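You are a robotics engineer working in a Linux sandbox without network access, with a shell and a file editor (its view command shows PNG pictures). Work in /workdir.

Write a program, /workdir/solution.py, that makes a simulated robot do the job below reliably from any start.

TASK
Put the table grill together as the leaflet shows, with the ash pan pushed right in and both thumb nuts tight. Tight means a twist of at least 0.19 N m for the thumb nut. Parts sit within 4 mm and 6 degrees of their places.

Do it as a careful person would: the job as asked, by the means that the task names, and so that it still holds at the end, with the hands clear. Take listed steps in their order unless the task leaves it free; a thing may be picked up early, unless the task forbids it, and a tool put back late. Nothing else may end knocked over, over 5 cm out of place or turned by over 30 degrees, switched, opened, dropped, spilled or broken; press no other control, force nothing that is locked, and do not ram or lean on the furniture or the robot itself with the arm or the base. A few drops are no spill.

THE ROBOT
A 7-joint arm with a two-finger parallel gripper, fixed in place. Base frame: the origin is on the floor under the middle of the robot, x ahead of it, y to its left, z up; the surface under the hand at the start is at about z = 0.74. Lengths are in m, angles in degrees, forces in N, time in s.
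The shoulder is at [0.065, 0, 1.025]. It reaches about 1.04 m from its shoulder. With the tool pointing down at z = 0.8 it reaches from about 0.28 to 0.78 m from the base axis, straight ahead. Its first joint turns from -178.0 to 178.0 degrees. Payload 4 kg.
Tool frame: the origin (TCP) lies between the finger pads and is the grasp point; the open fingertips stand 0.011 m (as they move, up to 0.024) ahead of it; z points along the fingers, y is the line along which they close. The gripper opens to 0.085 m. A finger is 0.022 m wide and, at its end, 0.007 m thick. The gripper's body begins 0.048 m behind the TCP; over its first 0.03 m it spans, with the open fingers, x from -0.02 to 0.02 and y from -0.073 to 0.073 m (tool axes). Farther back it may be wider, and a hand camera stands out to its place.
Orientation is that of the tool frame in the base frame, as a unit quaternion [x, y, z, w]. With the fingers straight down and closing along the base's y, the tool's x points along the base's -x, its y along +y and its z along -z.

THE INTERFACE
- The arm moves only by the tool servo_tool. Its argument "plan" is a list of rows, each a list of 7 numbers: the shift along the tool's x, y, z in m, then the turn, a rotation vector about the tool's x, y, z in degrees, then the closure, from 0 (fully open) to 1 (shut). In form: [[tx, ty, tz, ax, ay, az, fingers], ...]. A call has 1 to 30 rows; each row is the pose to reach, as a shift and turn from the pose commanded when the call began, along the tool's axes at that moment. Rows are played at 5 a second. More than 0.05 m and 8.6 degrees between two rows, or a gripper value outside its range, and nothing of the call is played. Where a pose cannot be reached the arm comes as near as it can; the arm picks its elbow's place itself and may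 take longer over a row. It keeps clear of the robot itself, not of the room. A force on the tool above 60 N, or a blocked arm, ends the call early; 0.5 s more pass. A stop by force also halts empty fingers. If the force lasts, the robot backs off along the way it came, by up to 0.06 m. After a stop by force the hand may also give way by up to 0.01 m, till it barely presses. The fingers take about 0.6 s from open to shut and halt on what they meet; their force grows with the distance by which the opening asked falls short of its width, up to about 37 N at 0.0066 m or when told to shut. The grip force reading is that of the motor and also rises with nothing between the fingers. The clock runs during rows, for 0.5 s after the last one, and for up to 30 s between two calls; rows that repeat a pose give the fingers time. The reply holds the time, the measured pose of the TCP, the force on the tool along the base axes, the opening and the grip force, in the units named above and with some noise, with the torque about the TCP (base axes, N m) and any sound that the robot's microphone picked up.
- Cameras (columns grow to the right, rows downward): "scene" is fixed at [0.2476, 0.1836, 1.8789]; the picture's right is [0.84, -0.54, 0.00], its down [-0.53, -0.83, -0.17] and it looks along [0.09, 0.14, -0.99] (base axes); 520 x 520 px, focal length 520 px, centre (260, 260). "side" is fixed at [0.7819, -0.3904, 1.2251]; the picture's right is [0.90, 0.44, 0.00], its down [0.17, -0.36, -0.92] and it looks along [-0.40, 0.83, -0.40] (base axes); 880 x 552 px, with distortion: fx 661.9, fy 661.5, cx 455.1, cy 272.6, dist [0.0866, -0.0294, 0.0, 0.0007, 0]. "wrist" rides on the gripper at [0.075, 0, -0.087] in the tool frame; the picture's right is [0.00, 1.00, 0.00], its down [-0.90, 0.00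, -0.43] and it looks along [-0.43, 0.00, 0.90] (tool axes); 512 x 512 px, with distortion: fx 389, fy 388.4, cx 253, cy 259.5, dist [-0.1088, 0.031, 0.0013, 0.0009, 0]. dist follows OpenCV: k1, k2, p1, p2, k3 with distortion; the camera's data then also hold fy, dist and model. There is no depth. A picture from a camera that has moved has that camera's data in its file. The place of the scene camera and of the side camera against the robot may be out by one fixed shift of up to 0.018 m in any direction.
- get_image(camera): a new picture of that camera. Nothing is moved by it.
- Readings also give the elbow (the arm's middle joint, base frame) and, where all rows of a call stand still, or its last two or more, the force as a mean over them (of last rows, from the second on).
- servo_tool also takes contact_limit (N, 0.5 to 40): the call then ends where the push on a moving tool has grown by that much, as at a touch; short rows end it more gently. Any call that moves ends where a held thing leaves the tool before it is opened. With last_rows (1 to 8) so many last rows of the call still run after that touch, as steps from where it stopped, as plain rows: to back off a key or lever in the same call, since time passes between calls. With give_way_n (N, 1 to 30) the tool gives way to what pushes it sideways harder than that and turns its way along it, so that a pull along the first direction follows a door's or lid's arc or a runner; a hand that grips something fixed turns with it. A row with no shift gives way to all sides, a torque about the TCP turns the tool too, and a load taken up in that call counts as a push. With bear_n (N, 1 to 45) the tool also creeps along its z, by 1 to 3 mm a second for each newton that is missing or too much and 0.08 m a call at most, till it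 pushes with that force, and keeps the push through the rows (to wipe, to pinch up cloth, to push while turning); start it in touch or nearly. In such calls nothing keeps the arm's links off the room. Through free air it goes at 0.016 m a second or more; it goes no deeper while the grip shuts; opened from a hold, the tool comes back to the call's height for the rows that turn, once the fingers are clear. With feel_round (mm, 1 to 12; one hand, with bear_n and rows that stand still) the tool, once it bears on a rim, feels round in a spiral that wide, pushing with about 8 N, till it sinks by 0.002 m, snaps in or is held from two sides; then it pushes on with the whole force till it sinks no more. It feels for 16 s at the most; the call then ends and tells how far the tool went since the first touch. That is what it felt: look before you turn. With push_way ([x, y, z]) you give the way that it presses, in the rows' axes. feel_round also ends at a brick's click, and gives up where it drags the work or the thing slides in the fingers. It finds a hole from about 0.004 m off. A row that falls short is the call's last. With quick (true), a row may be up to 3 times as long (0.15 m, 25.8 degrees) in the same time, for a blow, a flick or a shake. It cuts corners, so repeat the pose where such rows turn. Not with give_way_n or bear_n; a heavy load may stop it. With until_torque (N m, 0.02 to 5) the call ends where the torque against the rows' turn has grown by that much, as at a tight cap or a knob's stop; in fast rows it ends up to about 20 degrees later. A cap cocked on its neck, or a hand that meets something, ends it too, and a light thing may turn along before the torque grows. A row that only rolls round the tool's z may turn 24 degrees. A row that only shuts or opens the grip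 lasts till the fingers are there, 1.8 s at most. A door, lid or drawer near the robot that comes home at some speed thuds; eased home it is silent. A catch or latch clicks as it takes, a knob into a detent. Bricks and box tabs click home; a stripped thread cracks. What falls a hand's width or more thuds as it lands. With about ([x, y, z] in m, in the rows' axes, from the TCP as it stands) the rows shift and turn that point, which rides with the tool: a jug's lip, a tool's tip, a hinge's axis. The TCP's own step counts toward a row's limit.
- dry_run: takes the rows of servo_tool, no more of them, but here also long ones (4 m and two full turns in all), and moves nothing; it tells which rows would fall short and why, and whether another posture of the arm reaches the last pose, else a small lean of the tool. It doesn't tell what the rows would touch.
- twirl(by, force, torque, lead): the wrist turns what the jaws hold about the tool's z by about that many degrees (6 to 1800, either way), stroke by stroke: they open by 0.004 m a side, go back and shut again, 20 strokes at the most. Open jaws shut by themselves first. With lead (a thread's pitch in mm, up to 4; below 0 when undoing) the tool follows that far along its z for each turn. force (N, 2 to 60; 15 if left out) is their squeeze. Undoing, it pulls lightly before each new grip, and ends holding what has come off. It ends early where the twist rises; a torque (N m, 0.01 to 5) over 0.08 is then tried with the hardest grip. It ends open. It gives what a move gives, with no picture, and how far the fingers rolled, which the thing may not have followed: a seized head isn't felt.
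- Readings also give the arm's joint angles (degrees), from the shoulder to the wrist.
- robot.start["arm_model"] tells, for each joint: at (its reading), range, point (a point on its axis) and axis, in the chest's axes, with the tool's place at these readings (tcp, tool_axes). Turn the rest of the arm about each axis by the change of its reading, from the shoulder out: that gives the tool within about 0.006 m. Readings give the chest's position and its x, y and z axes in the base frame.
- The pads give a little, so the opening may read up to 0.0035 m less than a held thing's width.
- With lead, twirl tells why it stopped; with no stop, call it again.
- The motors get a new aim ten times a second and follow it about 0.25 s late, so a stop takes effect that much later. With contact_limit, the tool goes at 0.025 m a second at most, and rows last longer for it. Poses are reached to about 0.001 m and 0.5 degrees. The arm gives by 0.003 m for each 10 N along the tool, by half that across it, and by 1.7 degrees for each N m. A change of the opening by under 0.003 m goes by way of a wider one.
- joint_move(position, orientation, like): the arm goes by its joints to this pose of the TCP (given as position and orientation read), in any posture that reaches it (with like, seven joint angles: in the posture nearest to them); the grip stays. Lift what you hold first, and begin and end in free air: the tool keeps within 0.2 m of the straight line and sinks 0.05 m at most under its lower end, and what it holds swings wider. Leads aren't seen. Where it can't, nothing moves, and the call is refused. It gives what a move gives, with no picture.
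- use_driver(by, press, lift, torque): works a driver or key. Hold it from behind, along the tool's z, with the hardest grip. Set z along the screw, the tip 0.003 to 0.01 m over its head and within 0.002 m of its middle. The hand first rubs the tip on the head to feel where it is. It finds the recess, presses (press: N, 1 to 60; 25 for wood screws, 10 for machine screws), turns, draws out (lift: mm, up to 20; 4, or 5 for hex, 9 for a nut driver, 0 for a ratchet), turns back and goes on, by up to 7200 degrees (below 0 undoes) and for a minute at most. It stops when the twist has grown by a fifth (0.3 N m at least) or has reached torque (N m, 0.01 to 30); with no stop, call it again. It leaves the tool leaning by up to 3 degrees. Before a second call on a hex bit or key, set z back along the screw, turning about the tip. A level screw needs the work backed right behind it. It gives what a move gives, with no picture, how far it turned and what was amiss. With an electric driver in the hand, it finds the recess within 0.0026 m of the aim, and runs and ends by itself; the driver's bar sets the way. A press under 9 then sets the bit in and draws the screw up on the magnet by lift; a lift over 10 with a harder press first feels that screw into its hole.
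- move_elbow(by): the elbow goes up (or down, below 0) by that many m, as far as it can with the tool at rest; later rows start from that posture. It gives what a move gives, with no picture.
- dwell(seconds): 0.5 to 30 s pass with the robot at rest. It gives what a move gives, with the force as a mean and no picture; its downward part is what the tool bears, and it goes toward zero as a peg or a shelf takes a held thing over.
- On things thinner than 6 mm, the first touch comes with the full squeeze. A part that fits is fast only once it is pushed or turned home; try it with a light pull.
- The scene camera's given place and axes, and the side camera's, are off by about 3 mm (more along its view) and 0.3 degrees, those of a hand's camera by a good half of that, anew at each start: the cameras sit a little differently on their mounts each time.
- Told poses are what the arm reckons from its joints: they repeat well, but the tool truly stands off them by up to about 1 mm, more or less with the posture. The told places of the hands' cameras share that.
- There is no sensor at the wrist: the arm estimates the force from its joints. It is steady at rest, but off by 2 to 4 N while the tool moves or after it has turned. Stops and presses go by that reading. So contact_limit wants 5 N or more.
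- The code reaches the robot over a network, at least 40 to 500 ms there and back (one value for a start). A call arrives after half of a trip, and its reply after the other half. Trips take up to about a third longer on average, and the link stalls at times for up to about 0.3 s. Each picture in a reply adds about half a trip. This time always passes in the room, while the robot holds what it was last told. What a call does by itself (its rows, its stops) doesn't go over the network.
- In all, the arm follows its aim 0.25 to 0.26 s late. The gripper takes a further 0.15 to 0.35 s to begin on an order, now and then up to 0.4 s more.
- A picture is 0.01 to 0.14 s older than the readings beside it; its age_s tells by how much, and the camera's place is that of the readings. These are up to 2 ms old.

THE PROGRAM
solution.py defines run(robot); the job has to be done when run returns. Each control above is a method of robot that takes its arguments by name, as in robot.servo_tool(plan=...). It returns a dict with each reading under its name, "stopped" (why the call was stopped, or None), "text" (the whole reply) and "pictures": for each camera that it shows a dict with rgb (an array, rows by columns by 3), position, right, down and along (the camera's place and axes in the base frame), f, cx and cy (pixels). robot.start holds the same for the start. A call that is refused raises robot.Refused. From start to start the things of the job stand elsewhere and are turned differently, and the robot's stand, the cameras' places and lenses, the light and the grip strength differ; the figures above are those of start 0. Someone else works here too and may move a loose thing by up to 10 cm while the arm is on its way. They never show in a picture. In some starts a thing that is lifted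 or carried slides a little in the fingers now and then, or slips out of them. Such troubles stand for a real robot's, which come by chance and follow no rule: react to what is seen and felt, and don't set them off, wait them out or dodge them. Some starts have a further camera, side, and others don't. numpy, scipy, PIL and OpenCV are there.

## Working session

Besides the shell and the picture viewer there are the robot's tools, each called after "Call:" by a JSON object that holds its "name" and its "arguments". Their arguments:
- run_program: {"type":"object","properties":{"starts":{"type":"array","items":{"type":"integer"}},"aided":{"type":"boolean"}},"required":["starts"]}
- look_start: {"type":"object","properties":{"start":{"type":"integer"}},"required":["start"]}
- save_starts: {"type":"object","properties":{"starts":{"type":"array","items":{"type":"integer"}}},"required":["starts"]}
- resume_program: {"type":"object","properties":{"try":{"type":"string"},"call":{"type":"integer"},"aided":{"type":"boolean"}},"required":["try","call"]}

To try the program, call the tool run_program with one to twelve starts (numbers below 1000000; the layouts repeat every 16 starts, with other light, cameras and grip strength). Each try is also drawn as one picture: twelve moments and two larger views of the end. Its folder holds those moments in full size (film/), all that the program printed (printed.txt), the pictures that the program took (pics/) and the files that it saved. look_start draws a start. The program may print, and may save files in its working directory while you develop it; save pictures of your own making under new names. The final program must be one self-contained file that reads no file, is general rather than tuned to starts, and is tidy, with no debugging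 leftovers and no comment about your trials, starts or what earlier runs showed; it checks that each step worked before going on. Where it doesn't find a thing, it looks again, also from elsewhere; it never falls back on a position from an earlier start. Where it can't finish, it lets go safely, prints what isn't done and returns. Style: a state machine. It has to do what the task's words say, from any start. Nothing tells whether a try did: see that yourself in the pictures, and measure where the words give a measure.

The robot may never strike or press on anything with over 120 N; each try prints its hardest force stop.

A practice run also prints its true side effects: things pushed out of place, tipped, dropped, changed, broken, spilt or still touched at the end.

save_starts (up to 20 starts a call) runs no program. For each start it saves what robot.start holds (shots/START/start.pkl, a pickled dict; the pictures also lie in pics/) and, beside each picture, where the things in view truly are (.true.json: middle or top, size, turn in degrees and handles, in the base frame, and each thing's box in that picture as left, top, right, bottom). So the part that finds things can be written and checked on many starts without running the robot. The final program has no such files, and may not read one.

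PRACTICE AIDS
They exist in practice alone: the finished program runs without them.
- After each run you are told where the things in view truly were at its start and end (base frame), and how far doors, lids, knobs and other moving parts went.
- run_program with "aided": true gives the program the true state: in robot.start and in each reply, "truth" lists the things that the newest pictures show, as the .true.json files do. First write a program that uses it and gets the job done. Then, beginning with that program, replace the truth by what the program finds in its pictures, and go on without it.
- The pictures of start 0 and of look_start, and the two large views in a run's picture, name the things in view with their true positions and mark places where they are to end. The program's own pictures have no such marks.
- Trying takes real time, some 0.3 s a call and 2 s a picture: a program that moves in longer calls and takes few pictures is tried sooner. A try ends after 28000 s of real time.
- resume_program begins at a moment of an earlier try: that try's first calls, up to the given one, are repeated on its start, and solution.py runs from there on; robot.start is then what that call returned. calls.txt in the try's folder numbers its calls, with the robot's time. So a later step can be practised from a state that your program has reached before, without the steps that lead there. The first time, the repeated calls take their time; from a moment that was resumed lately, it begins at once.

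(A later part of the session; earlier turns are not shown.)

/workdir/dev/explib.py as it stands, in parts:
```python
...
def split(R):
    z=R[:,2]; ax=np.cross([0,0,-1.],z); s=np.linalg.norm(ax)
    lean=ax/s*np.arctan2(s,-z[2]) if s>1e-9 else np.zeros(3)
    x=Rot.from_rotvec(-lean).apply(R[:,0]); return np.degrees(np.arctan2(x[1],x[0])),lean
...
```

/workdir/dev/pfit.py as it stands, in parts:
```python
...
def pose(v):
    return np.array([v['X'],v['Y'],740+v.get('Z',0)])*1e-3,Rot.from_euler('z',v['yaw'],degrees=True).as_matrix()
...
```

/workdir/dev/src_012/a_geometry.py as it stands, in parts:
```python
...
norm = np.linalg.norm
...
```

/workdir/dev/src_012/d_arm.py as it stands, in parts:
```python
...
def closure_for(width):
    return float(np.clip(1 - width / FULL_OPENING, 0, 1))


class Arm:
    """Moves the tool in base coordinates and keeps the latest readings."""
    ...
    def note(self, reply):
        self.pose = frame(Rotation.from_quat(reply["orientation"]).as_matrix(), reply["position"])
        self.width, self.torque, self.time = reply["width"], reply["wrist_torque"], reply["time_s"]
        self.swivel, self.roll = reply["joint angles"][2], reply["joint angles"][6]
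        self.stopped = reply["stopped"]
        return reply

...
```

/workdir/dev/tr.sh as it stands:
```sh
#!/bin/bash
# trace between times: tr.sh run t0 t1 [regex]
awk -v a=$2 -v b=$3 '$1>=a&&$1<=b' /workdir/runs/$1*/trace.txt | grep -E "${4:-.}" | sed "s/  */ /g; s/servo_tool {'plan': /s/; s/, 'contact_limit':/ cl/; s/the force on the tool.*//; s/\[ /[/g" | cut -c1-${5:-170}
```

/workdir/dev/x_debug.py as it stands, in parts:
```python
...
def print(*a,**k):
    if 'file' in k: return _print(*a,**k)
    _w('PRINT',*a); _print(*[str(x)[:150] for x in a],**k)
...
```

```bash
cd /workdir/dev; cat x_exp.py | head -60; cat build.py; cat src/b_shapes.py
```

```text
np.set_printoptions(precision=1,suppress=True,linewidth=200)
def run(robot):
    arm=Arm(robot); arm.closure=1.0
    def tr(tag,name='handle'):
        T=robot.get_image(camera='wrist')['truth']
        L=[t for t in T if name in str(t.get('name',t))]
        t=min(L,key=lambda t:norm(np.array(t.get('centre',t.get('middle')))-arm.pose[:3,3]))
        print(tag,arm.pose[:3,3]*1e3,'F',arm.force,'w%.1f'%(arm.width*1e3),' '.join(str(v) for k,v in t.items() if k not in('size','box','handles'))[12:110])
    P0=arm.pose.copy()
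    arm.feel(raised(P0,-0.0275),6.0,0.002); tr('down')
    S=arm.pose.copy()
    for out in (0.0015,0.003,0.002,0.0):
        arm.feel(S@shift(-out,0,0),6.0,0.001); tr('out %g'%out)
        arm.open_to(0.077); arm.note(robot.dwell(seconds=1)); tr('open')
        arm.go(S); arm.open_to(0)
import sys,glob
parts=[open(f).read().strip('\n') for f in sorted(glob.glob('/workdir/dev/src/*.py'))]+[open(f).read() for f in sys.argv[1:]]
open('/workdir/solution.py','w').write('\n\n\n'.join(parts)+'\n')
# ----------------------------------------------------------------------- shapes

SLABS = unit(np.array([[1, 0, 0], [0, 1, 0], [0, 0, 1], [1, 1, 0], [1, -1, 0],
                       [1, 0, 1], [1, 0, -1], [0, 1, 1], [0, 1, -1]], float))


def block(paint, x, y, z, rounding=(0, 0, 0)):
    """A solid from its spans in mm; a single number spans to both sides of zero."""
    spans = np.array([sorted(span) if np.ndim(span) else (-span, span) for span in (x, y, z)]) * MM
    return paint, spans.mean(1), np.diff(spans)[:, 0] / 2, np.array(rounding) * MM


def post(paint, x, y, r, z):
    return block(paint, (x - r, x + r), (y - r, y + r), z, (r, r, 0))


def both(draw):
    """A drawing and its mirror image."""
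    return [solid for sign in (1, -1) for solid in draw(lambda *span: tuple(sign * np.array(span)))]


def straight_edges(middle, half, rounding, spacing):
    for k, (i, j) in enumerate(((1, 2), (0, 2), (0, 1))):
        length = half[k] - rounding[k]
        if length < 1.2 * MM:
            continue
        count = max(1, round(2 * length / spacing))
        places = ((np.arange(count) + 0.5) / count * 2 - 1) * length
        axes, bevel = np.eye(3), min(rounding[i], rounding[j])
        for a, b, place in itertools.product((axes[i], -axes[i]), (axes[j], -axes[j]), places):
            yield middle + (a + b) * (half - bevel) + axes[k] * place, axes[k], a, b, [bevel] * 3


def curved_edges(middle, half, rounding, spacing):
    if np.count_nonzero(rounding) != 2 or rounding.max() < 2.2 * MM:
        return
    axis = np.eye(3)[rounding.argmin()]
    count = 4 * max(3, round(2 * rounding.max() / spacing))
    for angle, end in itertools.product((np.arange(count) + 0.5) * 2 * np.pi / count, (axis, -axis)):
        out = np.cos(angle) * np.roll(axis, 1) + np.sin(angle) * np.roll(axis, 2)
        point = middle + end * half + np.sign(out) * (half - rounding) + out * rounding
        yield point, np.cross(axis, out), out, end, [0] * 3


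class Shape:
    """A rigid thing: rounded blocks, with points sampled along their edges."""

    def __init__(self, solids, holes=(), spacing=4.0):
        self.paints = [solid[0] for solid in solids]
        self.middles, self.halves, rounding = (np.array([s[k] for s in solids]) for k in (1, 2, 3))
        self.depths = ((self.halves - rounding) @ np.abs(SLABS).T
                       + norm(rounding[:, None] * SLABS, axis=2))
        self.skin = 0.1 * rounding.max(1, keepdims=True) + 0.1 * MM
        edges = np.array([e for s in solids for e in straight_edges(*s[1:], spacing * MM)])
        edges = np.array([*edges[self.creased(edges)],
                          *(e for s in solids for e in curved_edges(*s[1:], spacing * MM)),
                          *(e for s in holes for e in curved_edges(*s[1:], spacing * MM) if e[3][2] > 0)])
        self.cores, self.tangents, self.first, self.second, self.bevels = edges.transpose(1, 0, 2)
        self.points = self.cores + self.bevels * unit(self.first + self.second)
        signs = np.array(list(itertools.product((-1, 1), repeat=3)))
        self.corners = self.middles[:, None] + self.halves[:, None] * signs

    def creased(self, edges):
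        """Which edge points are edges of the whole, not flush joints."""
        cores, _, first, second, bevels = edges.transpose(1, 0, 2)
        filled = 0
        for a, b in itertools.product((-0.1 * MM, 0.1 * MM), repeat=2):
            probes = cores + (bevels + a) * first + (bevels + b) * second
            filled = filled + (np.abs(probes[:, None] - self.middles) < self.halves).all(2).any(1)
        return filled % 2 == 1

    def outline(self, eye):
        """The edge points as seen from the eye, and which of them make a line."""
        across = unit(np.cross(self.tangents, eye - self.cores))
        across *= np.sign((across * (self.first + self.second)).sum(1, keepdims=True))
        rim = ((across * self.first).sum(1) > 0) & ((across * self.second).sum(1) >= 0)
        points = np.where(rim[:, None], self.cores + self.bevels * across, self.points)
        return points, rim | (self.bevels[:, 0] < 1.6 * MM)

    def hides(self, points, eye):
        """Which points lie behind the shape, seen from the eye."""
        pace = (eye - points) @ SLABS.T
        pace = np.where(np.abs(pace) < 1e-9, 1e-9, pace)[:, None]
        centre = (self.middles @ SLABS.T - (points @ SLABS.T)[:, None]) / pace
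        spread = (self.depths - self.skin) / np.abs(pace)
        return (np.maximum((centre - spread).max(2), 0.002) < (centre + spread).min(2)).any(1)

    def distance(self, points):
        """About how far points are from the shape; below zero inside it."""
        offsets = (points @ SLABS.T)[:, None] - self.middles @ SLABS.T
        return (np.abs(offsets) - self.depths).max(2).min(1)


FIRE_BOX = Shape([
    block("black", 100, 60, (18, 22)), block("black", 100, (55, 60), (18, 105)),
    block("black", 100, (-60, -55), (48, 105)), block("black", 75, (66, 69), (72, 95)),
    block("black", 75, (60, 69), (72, 75)),
    *both(lambda x: [
        block("black", x(95, 100), 60, (18, 105)), block("black", x(66, 100), 60, (18, 48)),
        block("black", x(66, 95), 55, (18, 50)), block("black", x(76, 79), (48, 55), (50, 78)),
        block("black", x(76, 79), (-55, -48), (50, 78)), block("black", x(100, 109), (28, 60), (71, 75)),
        block("black", x(100, 168), 18, (100, 105)), post("steel", *x(132), 0, 3, (105, 122)),
        post("steel", *x(110), 0, 2.5, (105, 113)),
        post("black", *x(82), 44, 9, (0, 18)), post("black", *x(82), -44, 9, (0, 18))])], spacing=6)
PAN = Shape([
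    block("steel", 63, (-43, 68.5), (0, 4), (2, 2, 2)), block("steel", 59, (67, 70), (2.5, 20), (1, 1, 1)),
    *both(lambda x: [block("steel", x(61.5, 64.3), (-38, 65), (2.5, 20), (1, 1, 1))]),
    block("steel", 74, (-45.3, -42), (0, 28), (1, 1, 1)),
    block("wood", 14, (-70, -45.3), (3, 23), (2.5, 2.5, 2.5))])
BRICK = Shape([block("wood", 7, 53, (2.3, 43.7)), block("wood", 4.7, 53, (0, 46))])
GRATE = Shape([
    *both(lambda s: [block("black", 74, s(44.5, 53), (0, 8)), block("black", s(65.5, 74), 53, (0, 8))]),
    *(block("black", (x - 4.3, x + 4.3), 53, (0, 8)) for x in 17.4 * np.arange(-3, 4)),
    block("black", 4, 20, (8, 26))], spacing=6)
HANDLE = Shape([
    block("steel", (-43, 22), 14, (0, 4)), block("steel", (21.5, 43), 35, (0, 4)),
    block("wood", (21.5, 43), 35, (4, 24), (3, 3, 3))],
    holes=[post(None, -35, 0, 3.8, (0, 4)), post(None, -13, 0, 3.8, (0, 4))], spacing=3)
NUT = Shape([post("brass", 0, 0, 13, (6, 16)), post("brass", 0, 0, 6, (0, 6))],
            holes=[post(None, 0, 0, 3, (0, 16))], spacing=2)
SHIELD = Shape([
    block("steel", 105, (14.7, 17.5), (0, 95)),
    *both(lambda x: [block("steel", x(102.3, 105), 17.5, (0, 95))])])
GRID = Shape([
    *both(lambda y: [block("steel", 90.5, y(48, 53), (0, 5), (0, 2.5, 2.5)),
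                     block("steel", 20, y(34.2, 38.2), (4.5, 27.3), (1.5, 1.5, 1.5))]),
    *(block("steel", (x - 1.7, x + 1.7), 49, (1, 4.4), (1.7, 0, 1.7))
      for x in 12.7 * np.arange(-7, 8))], spacing=6)


def fingertip(width):
    """How far the fingertips stand ahead of the TCP at an opening."""
    return np.sqrt(0.0575 ** 2 - (0.037 - (0.0853 - width) / 2) ** 2) - 0.033


@functools.lru_cache(maxsize=None)
def hand_shape(opening, with_body=True):
    """The gripper at an opening in whole millimetres, in the tool's frame."""
    inner, tip = opening / 2, fingertip(opening * MM) / MM
    fingers = both(lambda y: [
        block("black", 11, y(inner, inner + 7.5), (tip - 38, tip)),
        block("black", 11, y(inner + 7, inner + 12), (tip - 38, tip - 10)),
        block("black", 14, y(inner + 7, inner + 19), (tip - 56, tip - 24)),
        block("black", 20, y(max(inner - 6, min(inner, 14)), inner + 31), (tip - 66, tip - 40))])
    body = [block("black", 20, 66, (-95, -56)), block("black", 46, 46, (-330, -75), (46, 46, 0)),
            block("black", (-70, -35), 25, (-135, -90)), block("black", (35, 95), 24, (-130, -78)),
            block("black", (35, 88), 48, (-178, -140))]
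    return Shape(fingers + body * with_body, spacing=9)
```

```bash
cd /workdir/dev; cat > x_exp.py <<'EOF'
np.set_printoptions(precision=2,suppress=True,linewidth=200)
def run(robot):
    arm=Arm(robot); arm.closure=1.0
    def ang():
        T=robot.get_image(camera='wrist')['truth']
        L=[t for t in T if 'nut' in str(t.get('name',t))]
        t=min(L,key=lambda t:norm(np.array(t.get('centre',t.get('middle')))-arm.pose[:3,3]))
        return ' '.join(str(v) for k,v in t.items() if k not in('size','box','handles'))[28:70]
    def show(tag,r): print(tag,'T',np.array(r['wrist_torque']),'g%.1f w%.1f'%(r['gripper_force'],r['width']*1e3),'q7 %.1f'%r['joint angles'][6],(r['stopped'] or '')[:30],ang())
    show('start',robot.start)
    r=arm.note(robot.servo_tool(plan=[[0,0,0,0,0,0,1]]*3)); show('shut',r)
    for k in range(10):
        r=arm.note(robot.servo_tool(plan=[[0,0,0,0,0,3*min(i+1,3),1] for i in range(6)])); show('roll9',r)
    for k in range(2):
        r=arm.note(robot.servo_tool(plan=[[0,0,0,0,0,-1.0,1] for i in range(3)])); show('back1',r)
    c=closure_for(0.036)
    r=arm.note(robot.servo_tool(plan=[[0,0,0,0,0,0,c]]*3)); show('open',r)
    r=arm.note(robot.servo_tool(plan=[[0,0,0,0,0,3*min(i+1,3),c] for i in range(6)])); show('free roll',r)
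    r=arm.note(robot.servo_tool(plan=[[0,0,0,0,0,-8*min(i+1,12),c] for i in range(14)])); show('free back',r)
    for tq in (0.2,0.22,0.25,0.28):
        t=arm.time; r=arm.note(robot.twirl(by=60,force=60,torque=tq,lead=1.0)); show('twirl %g'%tq,r); print('   ',arm.time-t,[l for l in r['text'].split('\n') if l.startswith(('fingers','strokes'))])
EOF
python3 build.py x_exp.py; grep -n "" /workdir/runs/012_start50/calls.txt | sed -n 226,231p
```

```text
226:226 576.6 s servo_tool
227:227 577.6 s servo_tool
228:228 626.9 s twirl
229:229 633.2 s servo_tool
230:230 699.4 s twirl
231:231 701.3 s servo_tool
```

Call:
{"name": "resume_program", "arguments": {"try": "012_start50", "call": 229, "aided": true}}

```text
start 50: the program ran to its end; ended at 718 s after 41 calls; force stops 0; side effects: none; picture: runs/013_start50/film.png
truly, at the start (base frame, m): grill fire box middle [0.407, 0.536, 0.801], turned 132.0 degrees; ash pan middle [0.539, 0.303, 0.754], turned 45.0 degrees; coal grate middle [0.128, 0.644, 0.753], turned -45.0 degrees; cooking grid middle [0.158, 0.828, 0.754], turned 124.0 degrees; wind shield middle [0.717, 0.073, 0.787], turned 126.0 degrees; fire brick middle [-0.027, 0.788, 0.763], turned -149.0 degrees; grill handle middle [0.082, 0.516, 0.752], turned 118.0 degrees; fire brick middle [0.455, 0.117, 0.763], turned 177.0 degrees; grill handle middle [0.34, 0.374, 0.752], turned 73.0 degrees; thumb nut middle [0.275, 0.514, 0.748], turned 126.0 degrees; thumb nut middle [0.423, 0.261, 0.748], turned -80.0 degrees
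truly, at the end (base frame, m): grill fire box middle [0.386, 0.427, 0.801], turned 33.0 degrees; ash pan middle [0.398, 0.408, 0.776], turned 33.0 degrees; coal grate middle [0.389, 0.423, 0.803], turned 33.0 degrees; cooking grid middle [0.158, 0.828, 0.754], turned 124.0 degrees; wind shield middle [0.717, 0.073, 0.787], turned 126.0 degrees; fire brick middle [0.316, 0.377, 0.813], turned -147.0 degrees; grill handle middle [0.511, 0.502, 0.857], turned 33.0 degrees; fire brick middle [0.462, 0.47, 0.813], turned -147.0 degrees; grill handle middle [0.265, 0.344, 0.862], turned -147.0 degrees; thumb nut middle [0.275, 0.514, 0.748], turned 126.0 degrees; thumb nut middle [0.5, 0.495, 0.857], turned -8.0 degrees; table grill leaflet middle [0.445, 0.822, 0.873], turned -48.0 degrees
start T [ 0.08 -0.04  0.25] g0.1 w34.8 q7 53.3  ] 16.0 0 [0.849, 0.865]
shut T [ 0.07 -0.36  0.24] g20.7 w26.3 q7 53.2  ] 16.0 0 [0.849, 0.865]
roll9 T [-0.05 -0.15  0.32] g21.2 w26.3 q7 45.0  ] 8.0 0 [0.849, 0.865]
roll9 T [-0.03 -0.12  0.25] g20.6 w26.3 q7 36.8  ] 3.0 0 [0.849, 0.865]
roll9 T [-0.2  -0.41  0.08] g20.7 w25.9 q7 28.5  ] 3.0 0 [0.849, 0.865]
roll9 T [-0.35 -0.26  0.39] g21.0 w25.5 q7 20.1  ] -1.0 0 [0.849, 0.865]
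roll9 T [-0.23 -0.47  0.21] g20.5 w25.9 q7 11.7  ] -5.0 0 [0.849, 0.865]
roll9 T [ 0.06 -0.53  0.2 ] g21.3 w26.3 q7 3.5  ] -6.0 0 [0.849, 0.865]
roll9 T [-0.22 -0.67  0.16] g20.9 w26.3 q7 -5.1  ] -6.0 0 [0.849, 0.865]
roll9 T [-0.07 -0.48  0.23] g20.9 w25.9 q7 -13.3  ] -6.0 0 [0.849, 0.865]
roll9 T [-0.2  -0.32  0.14] g20.5 w26.3 q7 -21.6  ] -6.0 0 [0.849, 0.865]
roll9 T [-0.15 -0.8   0.29] g20.4 w26.3 q7 -30.2  ] -7.0 0 [0.849, 0.865]
back1 T [-0.16 -0.6   0.09] g21.2 w26.3 q7 -29.5  ] -6.0 0 [0.849, 0.865]
back1 T [-0.27 -0.66  0.15] g21.0 w26.3 q7 -28.7  ] -6.0 0 [0.849, 0.865]
open T [-0.14 -0.45  0.24] g0.1 w35.5 q7 -28.2  ] -6.0 0 [0.849, 0.865]
free roll T [-0.15 -0.71  0.19] g0.2 w35.5 q7 -36.3  ] -6.0 0 [0.849, 0.865]
free back T [ 0.   -0.23  0.22] g0.0 w35.5 q7 52.5  ] -6.0 0 [0.849, 0.865]
twirl 0.2 T [-0.18 -0.17  0.16] g0.0 w40.0 q7 42.6 the twist at the wrist rose to ] -6.0 0 [0.849, 0.865]
    13.199999999999932 ['fingers rolled: 2.0', 'strokes: 2']
twirl 0.22 T [-0.12 -0.19  0.15] g0.1 w39.2 q7 40.1 the twist at the wrist rose to ] -6.0 0 [0.849, 0.865]
    13.0 ['fingers rolled: 1.0', 'strokes: 2']
twirl 0.25 T [-0.24 -0.5   0.13] g0.1 w40.0 q7 12.6  ] -7.0 0 [0.849, 0.865]
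    16.899999999999977 ['fingers rolled: 60.0', 'strokes: 2']
twirl 0.28 T [-0.22 -0.66  0.32] g0.0 w39.2 q7 -42.8  ] -8.0 0 [0.849, 0.865]
    7.900000000000091 ['fingers rolled: 60.0', 'strokes: 1']
```

```bash
cd /workdir/dev; for d in /workdir/runs/00[5-9]*/ /workdir/runs/012*/; do [ -f $d/trace.txt ] && echo "$(basename $d) $(tail -1 $d/trace.txt | cut -c1-8) $(grep -c 'STATE fetch' $d/trace.txt) fetches; $(grep -E 'PRINT' $d/trace.txt | cut -c1-90 | sed 's/PRINT//' | tr -s ' ' | tr '\n' '|' | cut -c1-400)"; done; ./tr.sh 012_start49 688 712 . 200;  ./tr.sh 012_start49 1025 1046 . 200
```

```text
007_start30  503.5 E 9 fetches;  174.9 line_up: the fire box is not where it was| 210.4 fetch: the fingers did not close on the part| 251.8 line_up: the fire box is not where it was| 297.8 line_up: the fire box is not where it was| 336.3 line_up: the fire box is not where it was| 375.5 line_up: the fire box is not where it was| 413.5 line_up: the fire box is not where it was| 462.9 line_up: the fire box is not where it was| 503.
008_start32  941.8 E 14 fetches;  99.2 fetch: the fingers did not close on the part| 164.8 inspect ash pan 0.668660992803872 115 [-0.24 -0.89 -2.28 -0.74 -0.68 0.16]| 203.0 inspect fire brick 0.8766947159660973 114 [ 0.42 -0.32 -0.11 -0.13 -0.52 0.3| 242.5 inspect fire brick 0.8325493640869266 118 [ 0.07 0.21 -0.1 -0.23 0.47 -0.0| 285.7 inspect coal grate 0.7213994058543063 519 [ 0.47 -0.53 -0.38 0.6 0.34 0.2| 321.2 inspect handl
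008_start35 1546.3   85 fetches;  172.9 inspect ash pan 0.8024026812988941 212 [ 0.24 1.25 0.77 0.44 -0.82 -0.09]| 196.9 seek: the fire brick is not in sight| 269.8 inspect fire brick 0.7846876243308495 118 [ 0.27 0.22 -0.1 -0.43 -0.19 0.6| 292.1 seek: the fire brick is not in sight|
008_start37 1437.6 E 16 fetches;  335.9 inspect ash pan 0.5446862992163185 250 [-1.32 2.71 -1.45 2.53 -0.71 0.15]| 387.2 inspect fire brick 0.6591764499596072 119 [ 0.42 0.43 1.01 -0.21 -0.12 0.3| 432.0 inspect fire brick 0.8343379038621374 144 [-0.31 0.23 0.84 -0.13 1.6 0.5| 494.1 inspect coal grate 0.7066959486435801 535 [-0.07 0.62 -0.07 -0.36 0.3 -0.4| 795.0 inspect handle 0.6998851402736551 169 [ 0.97 -1.5 1.27 -0.27 0.11 -0
008_start46  873.6 E 10 fetches;  172.4 inspect ash pan 0.5928633914144802 226 [-0.35 2.65 0.9 -0.63 -0.79 -0.08]| 216.4 inspect fire brick 0.6671543188830423 114 [-0.24 0.36 0.25 0.09 0.18 -0.1| 261.8 inspect fire brick 0.8313909270314839 151 [ 0.74 -0.6 0.28 -0.03 -2.19 -0.2| 319.6 inspect coal grate 0.6130083011060683 533 [-1.59 -0.33 -0.04 1.1 -0.06 0.1| 366.0 inspect handle 0.7442541393643347 170 [ 0.72 0.53 0.23 -0.63 0.49 
009_start33  136.0 E 1 fetches;  104.8 set_aside: there is no room for the coal grate| 107.9 set_aside: there is no room for the coal grate| 110.8 set_aside: there is no room for the coal grate| 113.5 set_aside: there is no room for the coal grate| 116.3 set_aside: there is no room for the coal grate| 119.0 set_aside: there is no room for the coal grate| 122.0 set_aside: there is no room for the coal grate| 122.0 Not done: ash p
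009_start34 1236.9 E 12 fetches;  695.5 tighten: row 3 steps farther than a row can; nothing moved| 789.4 take_stock: not in sight: thumb nut| 901.6 tighten: row 3 steps farther than a row can; nothing moved| 996.1 take_stock: not in sight: thumb nut|1075.1 take_stock: not in sight: thumb nut|1153.5 take_stock: not in sight: thumb nut|1229.7 take_stock: not in sight: thumb nut|1229.7 Not done: thumb nut, thumb nut, wind shield, c
009_start40  235.7 E 1 fetches;  137.3 slide_box: the fingers met something| 179.7 arrange: there is no place for the fire box| 193.7 arrange: there is no place for the fire box| 202.7 arrange: there is no place for the fire box| 211.3 arrange: there is no place for the fire box| 220.3 arrange: there is no place for the fire box| 228.9 arrange: there is no place for the fire box| 228.9 Not done: ash pan, fire brick, fire brick, 
009_start42  692.9 E 11 fetches;  392.3 retake: the arm does not reach its pose| 417.8 fetch: the fingers met something| 688.5 Not done: handle, handle, thumb nut, thumb nut, wind shield, cooking grid|
012_start49 1130.5 E 14 fetches;  698.3 line_up: the arm was stopped: stopped in row 9: the held thing left the tool;|1034.9 fetch: the arm was stopped: stopped in row 6: the held thing left the tool; t|1130.5 The grill is put together.|
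012_start50 1426.0 E 13 fetches; 1426.0 The grill is put together.|
012_start56  966.8 E 14 fetches;  966.8 The grill is put together.|
012_start58 1029.0 E 13 fetches;  291.6 fetch: the fingers did not close on the part|1029.0 The grill is put together.|
 691.2 #224 s13 cl 7.0} p [182.3 505.2 771.1] F [-1. 0.7 -3.1] T-0.07 w42.0 q [-16 90 44 0] | 
 693.1 #225 s1} p [182.3 505.5 771.6] F [-2.4 -0.4 -2.5] T-0.02 w26.0 q [-16 90 44 0] | 
 695.1 #226 s6} p [181.9 505.2 808.3] F [-1.7 -1.2 -4.4] T-0.20 w26.0 q [-17 89 49 0] | 
 695.1 view 53 TRUE thumb nut [0.182, 0.505, 0.784] -164.0 1 [0.776, 0.793] mine [181.8 505.2 785.3]
 695.1 match 194 nut v [53] q0.73 n93 d [-0.17 -0.37 -0.09 0.02 -0.07 0. ] at [181.35 505.01 777.37 89.35]
 695.1 match 195 nut v [53] q0.73 n93 d [-0.31 -0.37 0.1 0.08 -0.37 0.01] at [181.33 504.8 777.18 89.35]
 695.1 STATE line_up thumb nut place 1 grip (0, 26)
 698.3 #228 s15} p [192.8 490.9 907.6] F [-1. -0.3 -5.1] T-0.03 w0.0 q [-21 85 62 9] | stopped in row 9: the held thing left the tool; the commande heard: thud
 698.3 PRINT line_up: the arm was stopped: stopped in row 9: the held thing left the tool; the commanded pose is now the measured one
 698.3 STATE recover thumb nut place 1 grip (0, 26)
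 699.9 #229 s1} p [192.3 491.4 907.4] F [-0.7 -0.5 -4.4] T-0.07 w41.6 q [-21 85 62 9] | 
 701.9 #230 s5} p [191.7 490.4 957.5] F [-0.1 -0.8 -3.1] T-0.03 w41.6 q [-22 80 69 10] | 
 701.9 STATE seek thumb nut place 1 grip (0, 26)
 703.5 #231 s1} p [191.8 490.5 957.2] F [-0.3 -0.5 -2.7] T0.01 w85.2 q [-22 80 69 10] | 
 707.0 #232 s13} p [176.8 502.4 1010.1] F [-1.5 0.5 -3.5] T0.16 w85.2 q [-35 72 79 54] | 
 707.0 view 54 TRUE thumb nut [0.173, 0.505, 0.748] -151.0 0 [0.74, 0.756] mine [192.5 490.6 748. ]
 707.0 match 196 nut v [54] q0.75 n107 merit 1.16 d [-0.03 -1.24 -0. -0. -0. -0.07] at [172.79 505.43 740. 14.93]
 707.0 match 197 nut v [54] q0.39 n107 merit 0.55 d [-0.07 -3.67 0. 0. 0. -0.05] at [73.38 459.07 740. 14.95]
 707.0 STATE choose thumb nut place 1 grip (0, 26)
 707.0 STATE plan_step thumb nut place 1 grip (0, 26)
 707.0 STATE fetch thumb nut place 1 grip (0, 26)
 709.7 #234 s1} p [176.8 502.4 1010.3] F [-1. 0.5 -3.8] T0.13 w41.6 q [-35 72 79 54] | 
 711.1 #235 move_elbow {'by': 0.2} p [176.5 502.4 1010.2] F [0.1 2.6 -4.9] T0.05 w41.6 q [-27 72 78 57] | out of reach, approached as far as the arm can: row 1
1025.3 #293 s4} p [192.6 740.3 817.4] F [-3.7 -8.4 3.2] T-0.16 w56.0 q [16 52 51 -48] | 
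1028.9 #294 s13 cl 7.0} p [207. 754.1 771.5] F [-0.4 1. -2.4] T0.14 w56.0 q [16 48 48 -48] | 
1030.1 #295 s2} p [207.5 754.3 771.7] F [0.6 -0.3 -1.7] T0.18 w56.0 q [16 48 48 -48] | 
1032.3 #296 s1} p [207.6 754.4 772.9] F [0.5 1.4 -0.6] T0.06 w40.0 q [16 47 49 -48] | 
1034.9 #297 s6} p [207.6 754.4 809.1] F [-1.1 -1.6 -0.2] T0.09 w0.0 q [16 46 52 -47] | stopped in row 6: the held thing left the tool; the commande 
1034.9 PRINT fetch: the arm was stopped: stopped in row 6: the held thing left the tool; the commanded pose is now the measured one
1034.9 STATE recover cooking grid place None grip (24, 40)
1036.7 #298 s1} p [207.6 754.4 809.1] F [-0.4 -1.3 0.1] T0.13 w55.6 q [16 46 52 -47] | 
1038.7 #299 s5} p [192. 740.9 855.4] F [-0.8 0.4 -1.7] T0.17 w55.6 q [16 50 55 -48] | 
1038.7 STATE seek cooking grid place None grip (24, 40)
1040.2 #300 s1} p [192.1 741. 855.4] F [-1.2 0.5 -1.2] T0.16 w85.2 q [16 50 55 -48] | 
1045.6 #301 s23} p [209.1 721.8 1000.7] F [2.6 5.9 -1.2] T0.42 w85.2 q [-13 32 79 65] | 
1045.6 view 66 TRUE cooking grid [0.239, 0.781, 0.754] -50.0 0 [0.74, 0.768] mine [242.1 783.9 753.6]
1045.6 match 231 grid v [66] q0.66 n639 merit 1.01 d [0.23 -1.37 0. -0. 0. 0.49] at [239.03 780.92 740. 129.86]
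1045.6 STATE choose cooking grid place None grip (24, 40)
1045.6 STATE plan_step cooking grid place None grip (24, 40)
1045.6 STATE fetch cooking grid place None grip (24, 40)
```

```bash
cd /workdir/dev; cat src/c_vision.py src/c_vision2.py
```

```text
# ----------------------------------------------------------------------- vision

class Optics:
    """What is learnt about the hand camera: the error of its mount and its colour cast."""

    def __init__(self):
        self.mount_error = np.zeros(6)
        self.casts = []


class View:
    """A picture of the hand camera with the pose that the tool had."""

    def __init__(self, picture, tool, width, optics):
        axes = np.array([picture["right"], picture["down"], picture["along"]]).T
        self.told = frame(Rotation.from_matrix(axes).as_matrix(), picture["position"])
        self.tool, self.optics = tool, optics
        self.fingers = hand_shape(round(max(width, 0) / MM), False)
        self.focal = np.array([picture["f"], picture.get("fy", picture["f"])])
        self.centre = np.array([picture["cx"], picture["cy"]])
        self.lens = np.array(picture.get("dist", np.zeros(5)), float)
        self.image = cv2.GaussianBlur(picture["rgb"].astype(np.float32) + 25, (0, 0), 0.7)
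        self.size = np.array(self.image.shape[1::-1])
        self.grain = max(np.sqrt(np.median((np.diff(np.log(self.image), axis=1) ** 2).mean(2))), 0.004)
        colours = self.image[::4, ::4].reshape(-1, 3)
        self.white = np.median(colours[colours.sum(1) >= np.percentile(colours.sum(1), 82)], axis=0)
        optics.casts.append(np.log(self.white[0] / self.white[2]))

    @property
    def camera(self):
        return self.told @ twist(self.optics.mount_error)

    def pixels(self, points):
        """Where points, given in the camera's frame, fall in the picture."""
        flat = np.clip(points[..., :2] / np.maximum(points[..., 2:], 1e-3), -1.1, 1.1)
        x, y = flat[..., 0], flat[..., 1]
        k1, k2, p1, p2, k3 = self.lens
        r = x * x + y * y
        radial = 1 + r * (k1 + r * (k2 + r * k3))
        return np.stack([x * radial + 2 * p1 * x * y + p2 * (r + 2 * x * x),
                         y * radial + 2 * p2 * x * y + p1 * (r + 2 * y * y)], -1) * self.focal + self.centre

    def sees(self, pose, points, blockers=()):
        """Which points of a thing are in the picture and not behind anything."""
        pixels = self.pixels(moved(inv(self.camera) @ pose, points))
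        seen = ((pixels > 4) & (pixels < self.size - 5)).all(1)
        for shape, place in [(self.fingers, self.tool), *blockers]:
            eye = moved(inv(place), self.camera[:3, 3])
            seen[seen] = ~shape.hides(moved(inv(place) @ pose, points[seen]), eye)
        return seen

    def layers(self):
        """Edge directions (three channels), darkness, warmth, and what the fingers leave free."""
        free = np.ones(self.size[::-1], np.float32)
        for corners in moved(inv(self.camera) @ self.tool, self.fingers.corners):
            cv2.fillConvexPoly(free, cv2.convexHull(self.pixels(corners).astype(np.int32)), 0)
        free = cv2.erode(free, np.ones((7, 7)), borderValue=0)
        light, warmth = np.log(self.image.mean(2)), np.log(self.image[..., 0] / self.image[..., 2])
        cast = min(np.log(self.white[0] / self.white[2]), np.percentile(self.optics.casts, 40) + 0.05)
        warmth = np.clip((warmth - cast - 0.15) / 0.25, 0, 1)
        dark = np.clip((np.log(self.white.mean()) - light - 0.6) / 0.4, 0, 1) * (1 - warmth)
        dx, dy = cv2.Sobel(light, -1, 1, 0, scale=1 / 8), cv2.Sobel(light, -1, 0, 1, scale=1 / 8)
        ridge = cv2.Canny((4000 * dx).astype(np.int16), (4000 * dy).astype(np.int16), 30, 30, L2gradient=True) > 0
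        blur = 0.003 * self.focal[0] / (1.15 * (self.camera[2, 3] - TABLE))
        edges = np.dstack([dx * dx, dx * dy, dy * dy]) * (2.5 * blur * ridge / (dx * dx + dy * dy + 0.0005))[..., None]
        layers = np.dstack([edges, dark, warmth, np.ones_like(free)]) * free[..., None]
        return cv2.GaussianBlur(layers.astype(np.float32), (0, 0), blur)


def sample(image, pixels):
    return cv2.remap(image, pixels.astype(np.float32), None, cv2.INTER_LINEAR)


class Edges:
    """The edges that a thing should show in a view, and what the picture has across them."""

    def __init__(self, view, shape, pose, about, blockers, reach):
        points, drawn = shape.outline(moved(inv(pose), view.camera[:3, 3]))
        drawn[drawn] = view.sees(pose, points[drawn], [(shape, pose), *blockers])
        relative = inv(view.camera) @ pose
        points = moved(relative, points[drawn])
        pixels = view.pixels(points)
        along = view.pixels(points + shape.tangents[drawn] @ relative[:3, :3].T * MM) - pixels
        along = unit(along)
        normal = along[:, ::-1] * [-1, 1]
        pull = np.c_[normal, -(normal * points[:, :2]).sum(1) / points[:, 2]] * view.focal[0] / points[:, 2:]
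        self.by_mount = -np.c_[pull, np.cross(points, pull)]
        relative = inv(about) @ view.camera
        pull = pull @ relative[:3, :3].T
        self.by_pose = np.c_[pull, np.cross(moved(relative, points), pull)]
        self.offsets = np.arange(-2 * reach, 2 * reach + 1) / 2
        self.drawn, self.pixels = drawn, pixels
        self.strength = self.contrast = np.zeros((len(pixels), len(self.offsets)))
        if len(pixels):
            steps = np.arange(-2 * reach - 1, 2 * reach + 2)[:, None] / 2
            across = pixels[:, None] + steps * normal[:, None]
            profile = sum(sample(view.image, across + side * along[:, None]) for side in (-1.5, 0, 1.5)) / 3
            inside = ((across > 1) & (across < view.size - 2)).all(2)[:, 1:-1]
            self.strength = inside * np.sqrt(((profile[:, 2:] - profile[:, :-2]) ** 2).mean(2))
            self.contrast = self.strength / np.maximum(profile[:, 1:-1].mean(2), 25) / view.grain

    def peaks(self):
        """How clear an edge is at each offset, from 0 to 1."""
        strength = np.pad(self.strength, ((0, 0), (1, 1)), constant_values=np.inf)
        peaked = (self.strength >= strength[:, 2:]) & (self.strength >= strength[:, :-2])
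        excess = np.maximum(self.contrast - 1.2, 0)
        return peaked * excess / (excess + 2.5)

    def nearest(self):
        """The offset of each point's likeliest edge, and how clear that edge is."""
        peaks = self.peaks()
        rows = np.arange(len(peaks))
        best = (peaks * np.exp(-(self.offsets / self.offsets[-1]) ** 2)).argmax(1).clip(1, peaks.shape[1] - 2)
        before, at, after = (self.strength[rows, best + k] for k in (-1, 0, 1))
        fine = 0.25 * (before - after) / np.minimum(before - 2 * at + after, -1e-6)
        return self.offsets[best] + np.clip(fine, -0.3, 0.3), peaks[rows, best]


def spread(x, y, z, roll, pitch, yaw):
    """How unsure a pose is, from millimetres and degrees."""
    return np.r_[np.array([x, y, z]) * MM, np.radians([roll, pitch, yaw])] + 1e-7


def scan(edges, unsure):
    """Tries steps in the three least known directions; gives the one that meets most edges."""
    slopes = np.vstack([e.by_pose for e in edges])
    ranges = 2 * unsure * np.percentile(np.abs(slopes), 90, axis=0)
    counts = np.clip(np.round(ranges / 1.2), 0, 10).astype(int) * (ranges >= np.sort(ranges)[-3])
    steps = np.array(list(itertools.product(*(np.arange(-n, n + 1) / max(n, 1) for n in counts))))
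    blur = max(1.5, 1.1 * (ranges / np.maximum(counts, 1))[counts > 0].max(initial=0))
    offsets = np.arange(2 * len(edges[0].offsets) - 1) - len(edges[0].offsets) + 1
    bell = np.exp(-0.5 * (offsets / blur) ** 2)
    peaks = np.vstack([e.peaks() for e in edges])
    width = peaks.shape[1]
    votes = np.max([peaks[:, k:k + 1] * bell[width - 1 - k:2 * width - 1 - k] for k in range(width)], 0)
    votes -= votes.mean(1, keepdims=True)
    kept = np.linspace(0, len(votes) - 1, min(len(votes), 600)).astype(int)
    places = np.clip(np.rint(2 * (steps * 2 * unsure) @ slopes[kept].T + width // 2), 0, width - 1).astype(int)
    scores = votes[kept, places].mean(1) * np.exp(-0.12 * (steps ** 2).sum(1))
    return steps[scores.argmax()] * 2 * unsure


class Match:
    """A shape fitted to the edges in some views, starting from a guess of its pose.

    The guess is unsure by a spread in the frame `about` (else in its own). With a
    mount spread, the error of the camera's mount is fitted too and corrected.
    """

    def __init__(self, shape, guess, views, unsure, about=None, blockers=(), mount_spread=None):
        self.pose, self.quality, self.count = guess, 0.0, 0
        handle = np.eye(4) if about is None else inv(guess) @ about

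        def edges_within(reach):
            return [Edges(view, shape, self.pose, self.pose @ handle, blockers, reach) for view in views]

        def move_by(step):
            self.pose = self.pose @ handle @ twist(step) @ inv(handle)

        for share in (1.0, 0.3):
            slopes = np.vstack([e.by_pose for e in edges_within(1)])
            if len(slopes) < 8:
                return
            reach = np.percentile(norm(2 * share * unsure * slopes, axis=1), 90)
            if reach > 2:
                move_by(scan(edges_within(int(min(reach + 2, 40))), share * unsure))
        priors = np.r_[unsure, np.full(6, 1e-9) if mount_spread is None else mount_spread]
        for reach in (3, 3, 2, 2):
            edges = edges_within(reach)
            slopes = np.vstack([np.c_[e.by_pose, e.by_mount] for e in edges]) * priors
            offsets, clarity = np.hstack([e.nearest() for e in edges])
            if len(offsets) < 8:
                return
            drift = np.r_[untwist(inv(guess @ handle) @ self.pose @ handle),
                          np.zeros(6) if mount_spread is None else views[0].optics.mount_error] / priors
            step = np.zeros(12)
            for _ in range(6):
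                weights = clarity / (1 + ((offsets - slopes @ step) / (0.35 * reach)) ** 2) ** 2
                normal = slopes.T @ (slopes * weights[:, None]) * 0.5 + np.eye(12)
                step = np.linalg.solve(normal, slopes.T @ (weights * offsets) * 0.5 - drift)
            move_by(step[:6] * unsure)
            views[0].optics.mount_error += step[6:] * priors[6:]
        hits = clarity * (np.abs(offsets - slopes @ step) < 0.9)
        axes = np.hstack([np.abs(shape.tangents[e.drawn]).argmax(1) for e in edges])
        counts = np.bincount(axes)
        self.quality = np.average(np.bincount(axes, hits) / np.maximum(counts, 1), weights=counts ** 0.4)
        self.count = len(hits)


def calibrate_mount(shape, pose, views):
    """Learns the camera's true mount from views of a thing on the table, taken from several sides."""
    error = views[0].optics.mount_error
    for unsure in (3.5, 1.5):
        slopes, offsets = [np.eye(5) * 0.02], [np.zeros(5)]
        matches = [Match(shape, pose, [view], spread(unsure, unsure, unsure, 0, 0, 0.3 * unsure)) for view in views]
        for view, match in zip(views, matches):
            weight = match.quality ** 2 * np.array([1, 1, 0.5])
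            slopes.append(weight[:, None] * np.c_[np.eye(3)[:, :2], -view.camera[:3, :3]])
            offsets.append(weight * (match.pose - pose)[:3, 3])
        step = np.linalg.lstsq(np.vstack(slopes), np.hstack(offsets))[0]
        error[:3] += step[2:]
        pose = shift(*step[:2]) @ pose @ turn("z", np.median([yaw_of(inv(pose) @ match.pose) for match in matches]))
    for _ in range(3):
        match = Match(shape, pose, views, spread(0.5, 0.5, 0, 0, 0, 0.2), mount_spread=spread(2, 2, 4, 0.2, 0.2, 0.2))
        pose = match.pose
    return match
# ---------------------------------------------------------------- finding things

CELL = 4 * MM
UP = np.array([0.0, 0.0, 1.0])


class Chart:
    """Views laid onto level planes and averaged: only what is at that height stays sharp.

    `cover` holds the corners of upright blocks that hide what is behind them.
    """

    def __init__(self, views, low, high, cover=(), floor=TABLE):
        self.views, self.low, self.cover, self.floor, self.levels = views, np.array(low), cover, floor, {}
        self.cells = np.dstack(np.meshgrid(*(np.arange(a, b, CELL) for a, b in zip(low, high))))

    def uncovered(self, eye, z):
        mask = np.ones(self.cells.shape[:2], np.float32)
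        for corners in self.cover:
            if corners[:, 2].max() > z:
                stretch = (eye[2] - z) / np.maximum(eye[2] - np.maximum(corners[:, 2:], z), 0.01)
                shadow = (eye[:2] + (corners[:, :2] - eye[:2]) * stretch - self.low) / CELL
                cv2.fillConvexPoly(mask, cv2.convexHull(np.rint(shadow).astype(np.int32)), 0)
        return mask[..., None]

    def level(self, height):
        """Per cell: the edge's doubled direction (two channels), darkness, warmth and how well it is seen."""
        if height not in self.levels:
            points = np.dstack([self.cells, np.full(self.cells.shape[:2], self.floor + height)]).astype(np.float32)
            total = 0.0
            for view in self.views:
                relative = inv(view.camera).astype(np.float32)
                local = cv2.transform(points, relative[:3])
                pixels = view.pixels(local).astype(np.float32)
                xx, xy, yy, dark, warmth, free = sample(view.layers, pixels).transpose(2, 0, 1)
                (u_y, v_y), (u_x, v_x) = (slope.transpose(2, 0, 1) for slope in np.gradient(pixels, axis=(0, 1)))
                u, v = u_x + 1j * u_y, v_x + 1j * v_y
                edge = xx * u * u + 2 * xy * u * v + yy * v * v
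                size = xx * np.abs(u) ** 2 + 2 * xy * (u * v.conj()).real + yy * np.abs(v) ** 2
                edge *= np.minimum(xx + yy, 1) / (size + 1e-6)
                nearness = (0.16 / (local ** 2).sum(2, keepdims=True)) ** 2
                layers = np.dstack([edge.real, edge.imag, dark, warmth, free]) * nearness
                total = total + layers * self.uncovered(view.camera[:3, 3], self.floor + height)
            total = (total / (total[..., 4:] + 0.02)).astype(np.float32)
            self.levels[height] = total[..., :4].copy(), total[..., 4].copy()
        return self.levels[height]

    def off_floor(self):
        """Which cells are not part of a wide wooden surface."""
        layers, seen = self.level(0)
        return cv2.blur(layers[..., 3], (37, 37)) < 0.5 * cv2.blur(seen, (37, 37))

    def bare(self):
        """Which cells are seen to be bare table, with some room round them."""
        layers, seen = self.level(0)
        return cv2.erode(seen - layers[..., 2] - layers[..., 3], np.ones((13, 13))) > 0.6

    def scores(self, stencil, yaw):
        """How well the stencil, turned by yaw, suits each cell."""
        rows, columns = self.cells.shape[:2]
        margin = int(reach_of(stencil) / CELL) + 2
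        total = np.zeros((rows + 2 * margin, columns + 2 * margin), np.float32)
        for height, weight, points in stencil:
            weight = np.r_[turn("z", 2 * yaw)[:2, :2] @ weight[:2], weight[2:]]
            layer = cv2.transform(self.level(height)[0], weight[None])
            for x, y in margin - np.rint(points @ turn("z", yaw)[:2, :2].T / CELL).astype(int):
                total[y:y + rows, x:x + columns] += layer
        return total[margin:-margin, margin:-margin].copy()

    def search(self, stencil, count, turns=360, allowed=True):
        """The likeliest few level poses of a stencil, as pairs of score and pose."""
        steps = max(1, round(np.radians(turns) * reach_of(stencil) / 0.012))
        found = []
        for yaw in np.arange(steps) * turns / steps:
            scores = self.scores(stencil, yaw) * np.float32(allowed)
            peaks = np.flatnonzero((scores == cv2.dilate(scores, np.ones((5, 5)))) & (scores > 0.1))
            for peak in peaks[np.argsort(-scores.flat[peaks])[:count]]:
                found.append((scores.flat[peak], self.cells.reshape(-1, 2)[peak], yaw))
        kept = []
        for score, place, yaw in sorted(found, key=lambda entry: -entry[0]):
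            if len(kept) < count and all(
                    norm(place - other) > 0.012 or abs(wrap((yaw - turned) * 360 / turns)) > 50
                    for _, other, turned in kept):
                kept.append((score, place, yaw))
        return [(score, shift(*place, self.floor) @ turn("z", yaw)) for score, place, yaw in kept]


def reach_of(stencil):
    return max(norm(points, axis=1).max() for _, _, points in stencil)


def grouped(points, weights, most):
    """A stencil: some of the points, in groups of one height and one weight per channel."""
    kept = np.random.default_rng(0).permutation(len(points))[:most]
    keys = np.c_[np.round(points[:, 2] / 0.006) * 0.006, np.round(weights, 1)][kept] + 0.0
    return [(key[0], key[1:] / len(kept), points[kept][(keys == key).all(1), :2])
            for key in np.unique(keys, axis=0)]


def along(tangents):
    """Weights that answer to edges along level tangents."""
    doubled = -(tangents[:, 0] + 1j * tangents[:, 1]) ** 2
    return np.c_[doubled.real, doubled.imag, np.zeros((len(tangents), 2))]


@functools.lru_cache(maxsize=None)
def stencil_of(shape, tipped=(0, 0)):
    """How a shape looks from above when it lies tipped by so many degrees about its x and y."""
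    rest = resting(shape, tipped)
    above = moved(inv(rest), 9 * UP)
    points, drawn = shape.outline(above)
    drawn &= ~shape.hides(points, above) & (np.abs(shape.tangents @ rest[2, :3]) < 0.1)
    drawn &= (shape.first + shape.second) @ rest[2, :3] > 0
    edges, tangents = moved(rest, points[drawn]), shape.tangents[drawn] @ rest[:3, :3].T
    bands = np.round(edges[:, 2] / 0.006)
    usual = (bands[:, None] == bands).mean(1) > 0.07
    upright = np.abs(tangents[:, 0]) > 0.7
    stencil = [group for chosen in (upright, ~upright) for group in grouped(
        edges[usual & chosen], along(tangents[usual & chosen]) * (0.25 + 0.5 * chosen[usual].mean()),
        round(40 + 60 * chosen[usual].mean()))]
    levels = np.array([height for height, _, _ in stencil])

    corners = moved(rest, shape.corners)
    low, high = corners.min(1), corners.max(1)
    spans = (np.arange(a - 0.02, b + 0.02, 0.002) for a, b in zip(low.min(0)[:2], high.max(0)[:2]))
    cells = np.array(list(itertools.product(*spans)))
    outside = np.maximum(low[:, :2] - cells[:, None], cells[:, None] - high[:, :2]).max(2)
    tops = np.where(outside < -0.002, high[:, 2], -1)
    paints, heights = np.array(shape.paints)[tops.argmax(1)], tops.max(1)
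    cells = np.c_[cells, levels[np.abs(heights[:, None] - levels).argmin(1)]]
    ring = (outside.min(1) > 0.012) & (outside.min(1) < 0.02)
    dark, warm = (heights > 0) & (paints == "black"), (heights > 0) & np.isin(paints, ("wood", "brass"))
    for chosen, tint in ((ring, (-0.3, -0.4)), (dark, (0.4, 0)), (warm, (-0.2, 0.4)), ((heights > 0) & ~warm, (0, -0.3))):
        stencil += grouped(cells[chosen], np.tile((0, 0, *tint), (chosen.sum(), 1)), 30)
    return stencil


def resting(shape, tipped=(0, 0)):
    """The pose of a shape that lies tipped on the plane z = 0."""
    pose = turn("xy", tipped)
    corners = moved(pose, shape.corners.reshape(-1, 3))
    return shift(*(-(corners.min(0) + corners.max(0))[:2] / 2 * any(tipped)), -corners[:, 2].min()) @ pose
```

```bash
cd /workdir/dev; diff -r src src_012 && echo same; for d in /workdir/runs/00[89]*/ /workdir/runs/012*/; do echo "$(basename $d) left: $(grep -c 'left the tool' $d/trace.txt) thud: $(grep -c thud $d/trace.txt)"; grep -E 'thud|left the tool' $d/trace.txt | grep -v PRINT | cut -c1-90 | head -5; done; cat t9.py
```

```text
same
008_start32 left: 0 thud: 0
008_start35 left: 0 thud: 0
008_start37 left: 0 thud: 0
008_start46 left: 0 thud: 0
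009_start33 left: 0 thud: 0
009_start34 left: 0 thud: 0
009_start40 left: 0 thud: 0
009_start42 left: 0 thud: 0
012_start49 left: 4 thud: 1
 698.3   #228 servo_tool {'plan': 15} p [192.8 490.9 907.6] F [-1.  -0.3 -5.1] T-0.03 w0.0
1034.9   #297 servo_tool {'plan': 6} p [207.6 754.4 809.1] F [-1.1 -1.6 -0.2] T0.09 w0.0 q
012_start50 left: 0 thud: 0
012_start56 left: 0 thud: 0
012_start58 left: 0 thud: 0
import os
os.environ['OPENBLAS_NUM_THREADS']='1'; os.environ['OMP_NUM_THREADS']='1'
from t8 import *
cv2.setNumThreads(1)
class FakeArm: time=0; width=0; pose=shift(.3,.3,1.1)@pointing_down(45); roll=0
class R: Refused=KeyError
def perturb(S,rng,count,far=.1):
    for t in rng.permutation(S.loose())[:count]:
        for _ in range(50):
            P=on_table(*(t.pose[:2,3]+rng.uniform(0,far)*heading(rng.uniform(0,360))[:2]),yaw_of(t.pose)+rng.uniform(-40,40))
            o=t.footprint(P)
            if depth_inside(S.table,o).min()>0 and radius(P[:3,3])<max(.8,radius(t.pose[:3,3])) and all(depth_inside(x.footprint(below=1),o).max()<-.02 and depth_inside(o,x.footprint(below=1)).max()<-.02 for x in S.others(t)):
                t.pose=P; break
class Sim(Job):
    def __init__(s,S):
        s.robot,s.arm,s.scene=R,FakeArm(),S
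        s.tasks=[(k,i) for k in STEPS for i in range(len(k.seats))]
        s.thing=s.grip=s.held=s.place=s.seat=s.wanted=s.origin=None; s.troubles=s.visits=s.misses=0; s.log=''; s.ok=False
    def survey(s): return s.choose
    def fetch(s):
        _,s.grip,twin,roll=s.scene.pickup(s.thing,s.choice); s.held=inv(s.grip.pose); s.origin=s.thing.pose=twin; s.roll=roll; s.arm.pose=twin@s.grip.pose
        return s.line_up if s.place is not None else s.set_aside
    def travel(s,goal): s.arm.pose=goal
    def measure_held(s,*a): return False
    def look(s): pass
    def lower(s,*a): return 0
    def let_go(s,*a):
        s.log+=' [%s l%d %.0fcm]'%(s.thing.kind.name[-4:],s.grip.lean,100*norm(s.thing.pose[:2,3]-s.origin[:2,3])); s.held=None
    def line_up(s):
        t=s.thing; t.pose=s.scene.box.pose@t.kind.seats[s.place]; t.seated=True; s.tasks.pop(0); s.held=None; s.log+=' '+t.kind.name[-4:][0]+('r%d'%s.roll if s.roll else ''); s.visits=0
        return s.choose
    def slide_box(s):
        w=s.scene.box_way; s.scene.slides+=1; s.log+=' BOX%s g%d'%(((w[-1]-w[0])*[100,100,1]).round().astype(int),BOX.grips.index(s.grip)); s.scene.box.pose=level_poses(w)[-1]@turn('z',np.random.normal(0,2))@shift(*np.random.normal(0,.002,2)); s.thing=s.scene.box
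        return s.after_slide if hasattr(s,'after_slide') else s.arrange
    def recover(s): s.log+=' TROUBLE'; s.held=None; s.troubles+=3; return s.choose
    def finish(s): s.ok=True
    def give_up(s): s.log+=' GIVEUP'
def one(a):
    s,seed=a; S=scene_of(s); S.table=pickle.load(open('/tmp/table%d.pkl'%s,'rb')); np.random.seed(seed)
    if seed: perturb(S,np.random.default_rng(seed*100+s),10,.07)
    im=plot(S); t=time.time(); J=Sim(S); J.run()
    (not J.ok or 'TROUBLE' in J.log or J.log.count('BOX')>1 or J.log.count('[')>5 or os.environ.get('V')) and print(s,seed,'ok' if J.ok else 'FAIL','%.0fs'%(time.time()-t),J.log,flush=True); return J.ok,im,plot(S,S.box_way)
if __name__=='__main__':
    from multiprocessing import Pool
    A=[(int(a.split(':')[0]),int(a.split(':')[1])) for a in sys.argv[1:] if ':' in a]+[(s,int(a)) for a in sys.argv[1:] if ':' not in a for s in range(16,32)]
    Rr=Pool(2).map(one,A,1); bad=[(a,r) for a,r in zip(A,Rr) if not r[0]][:6]
    if bad: mont([i for a,r in bad for i in r[1:]],'/tmp/m0.png',4,labels=[a for a,r in bad for i in (0,1)],scale=.75)
```

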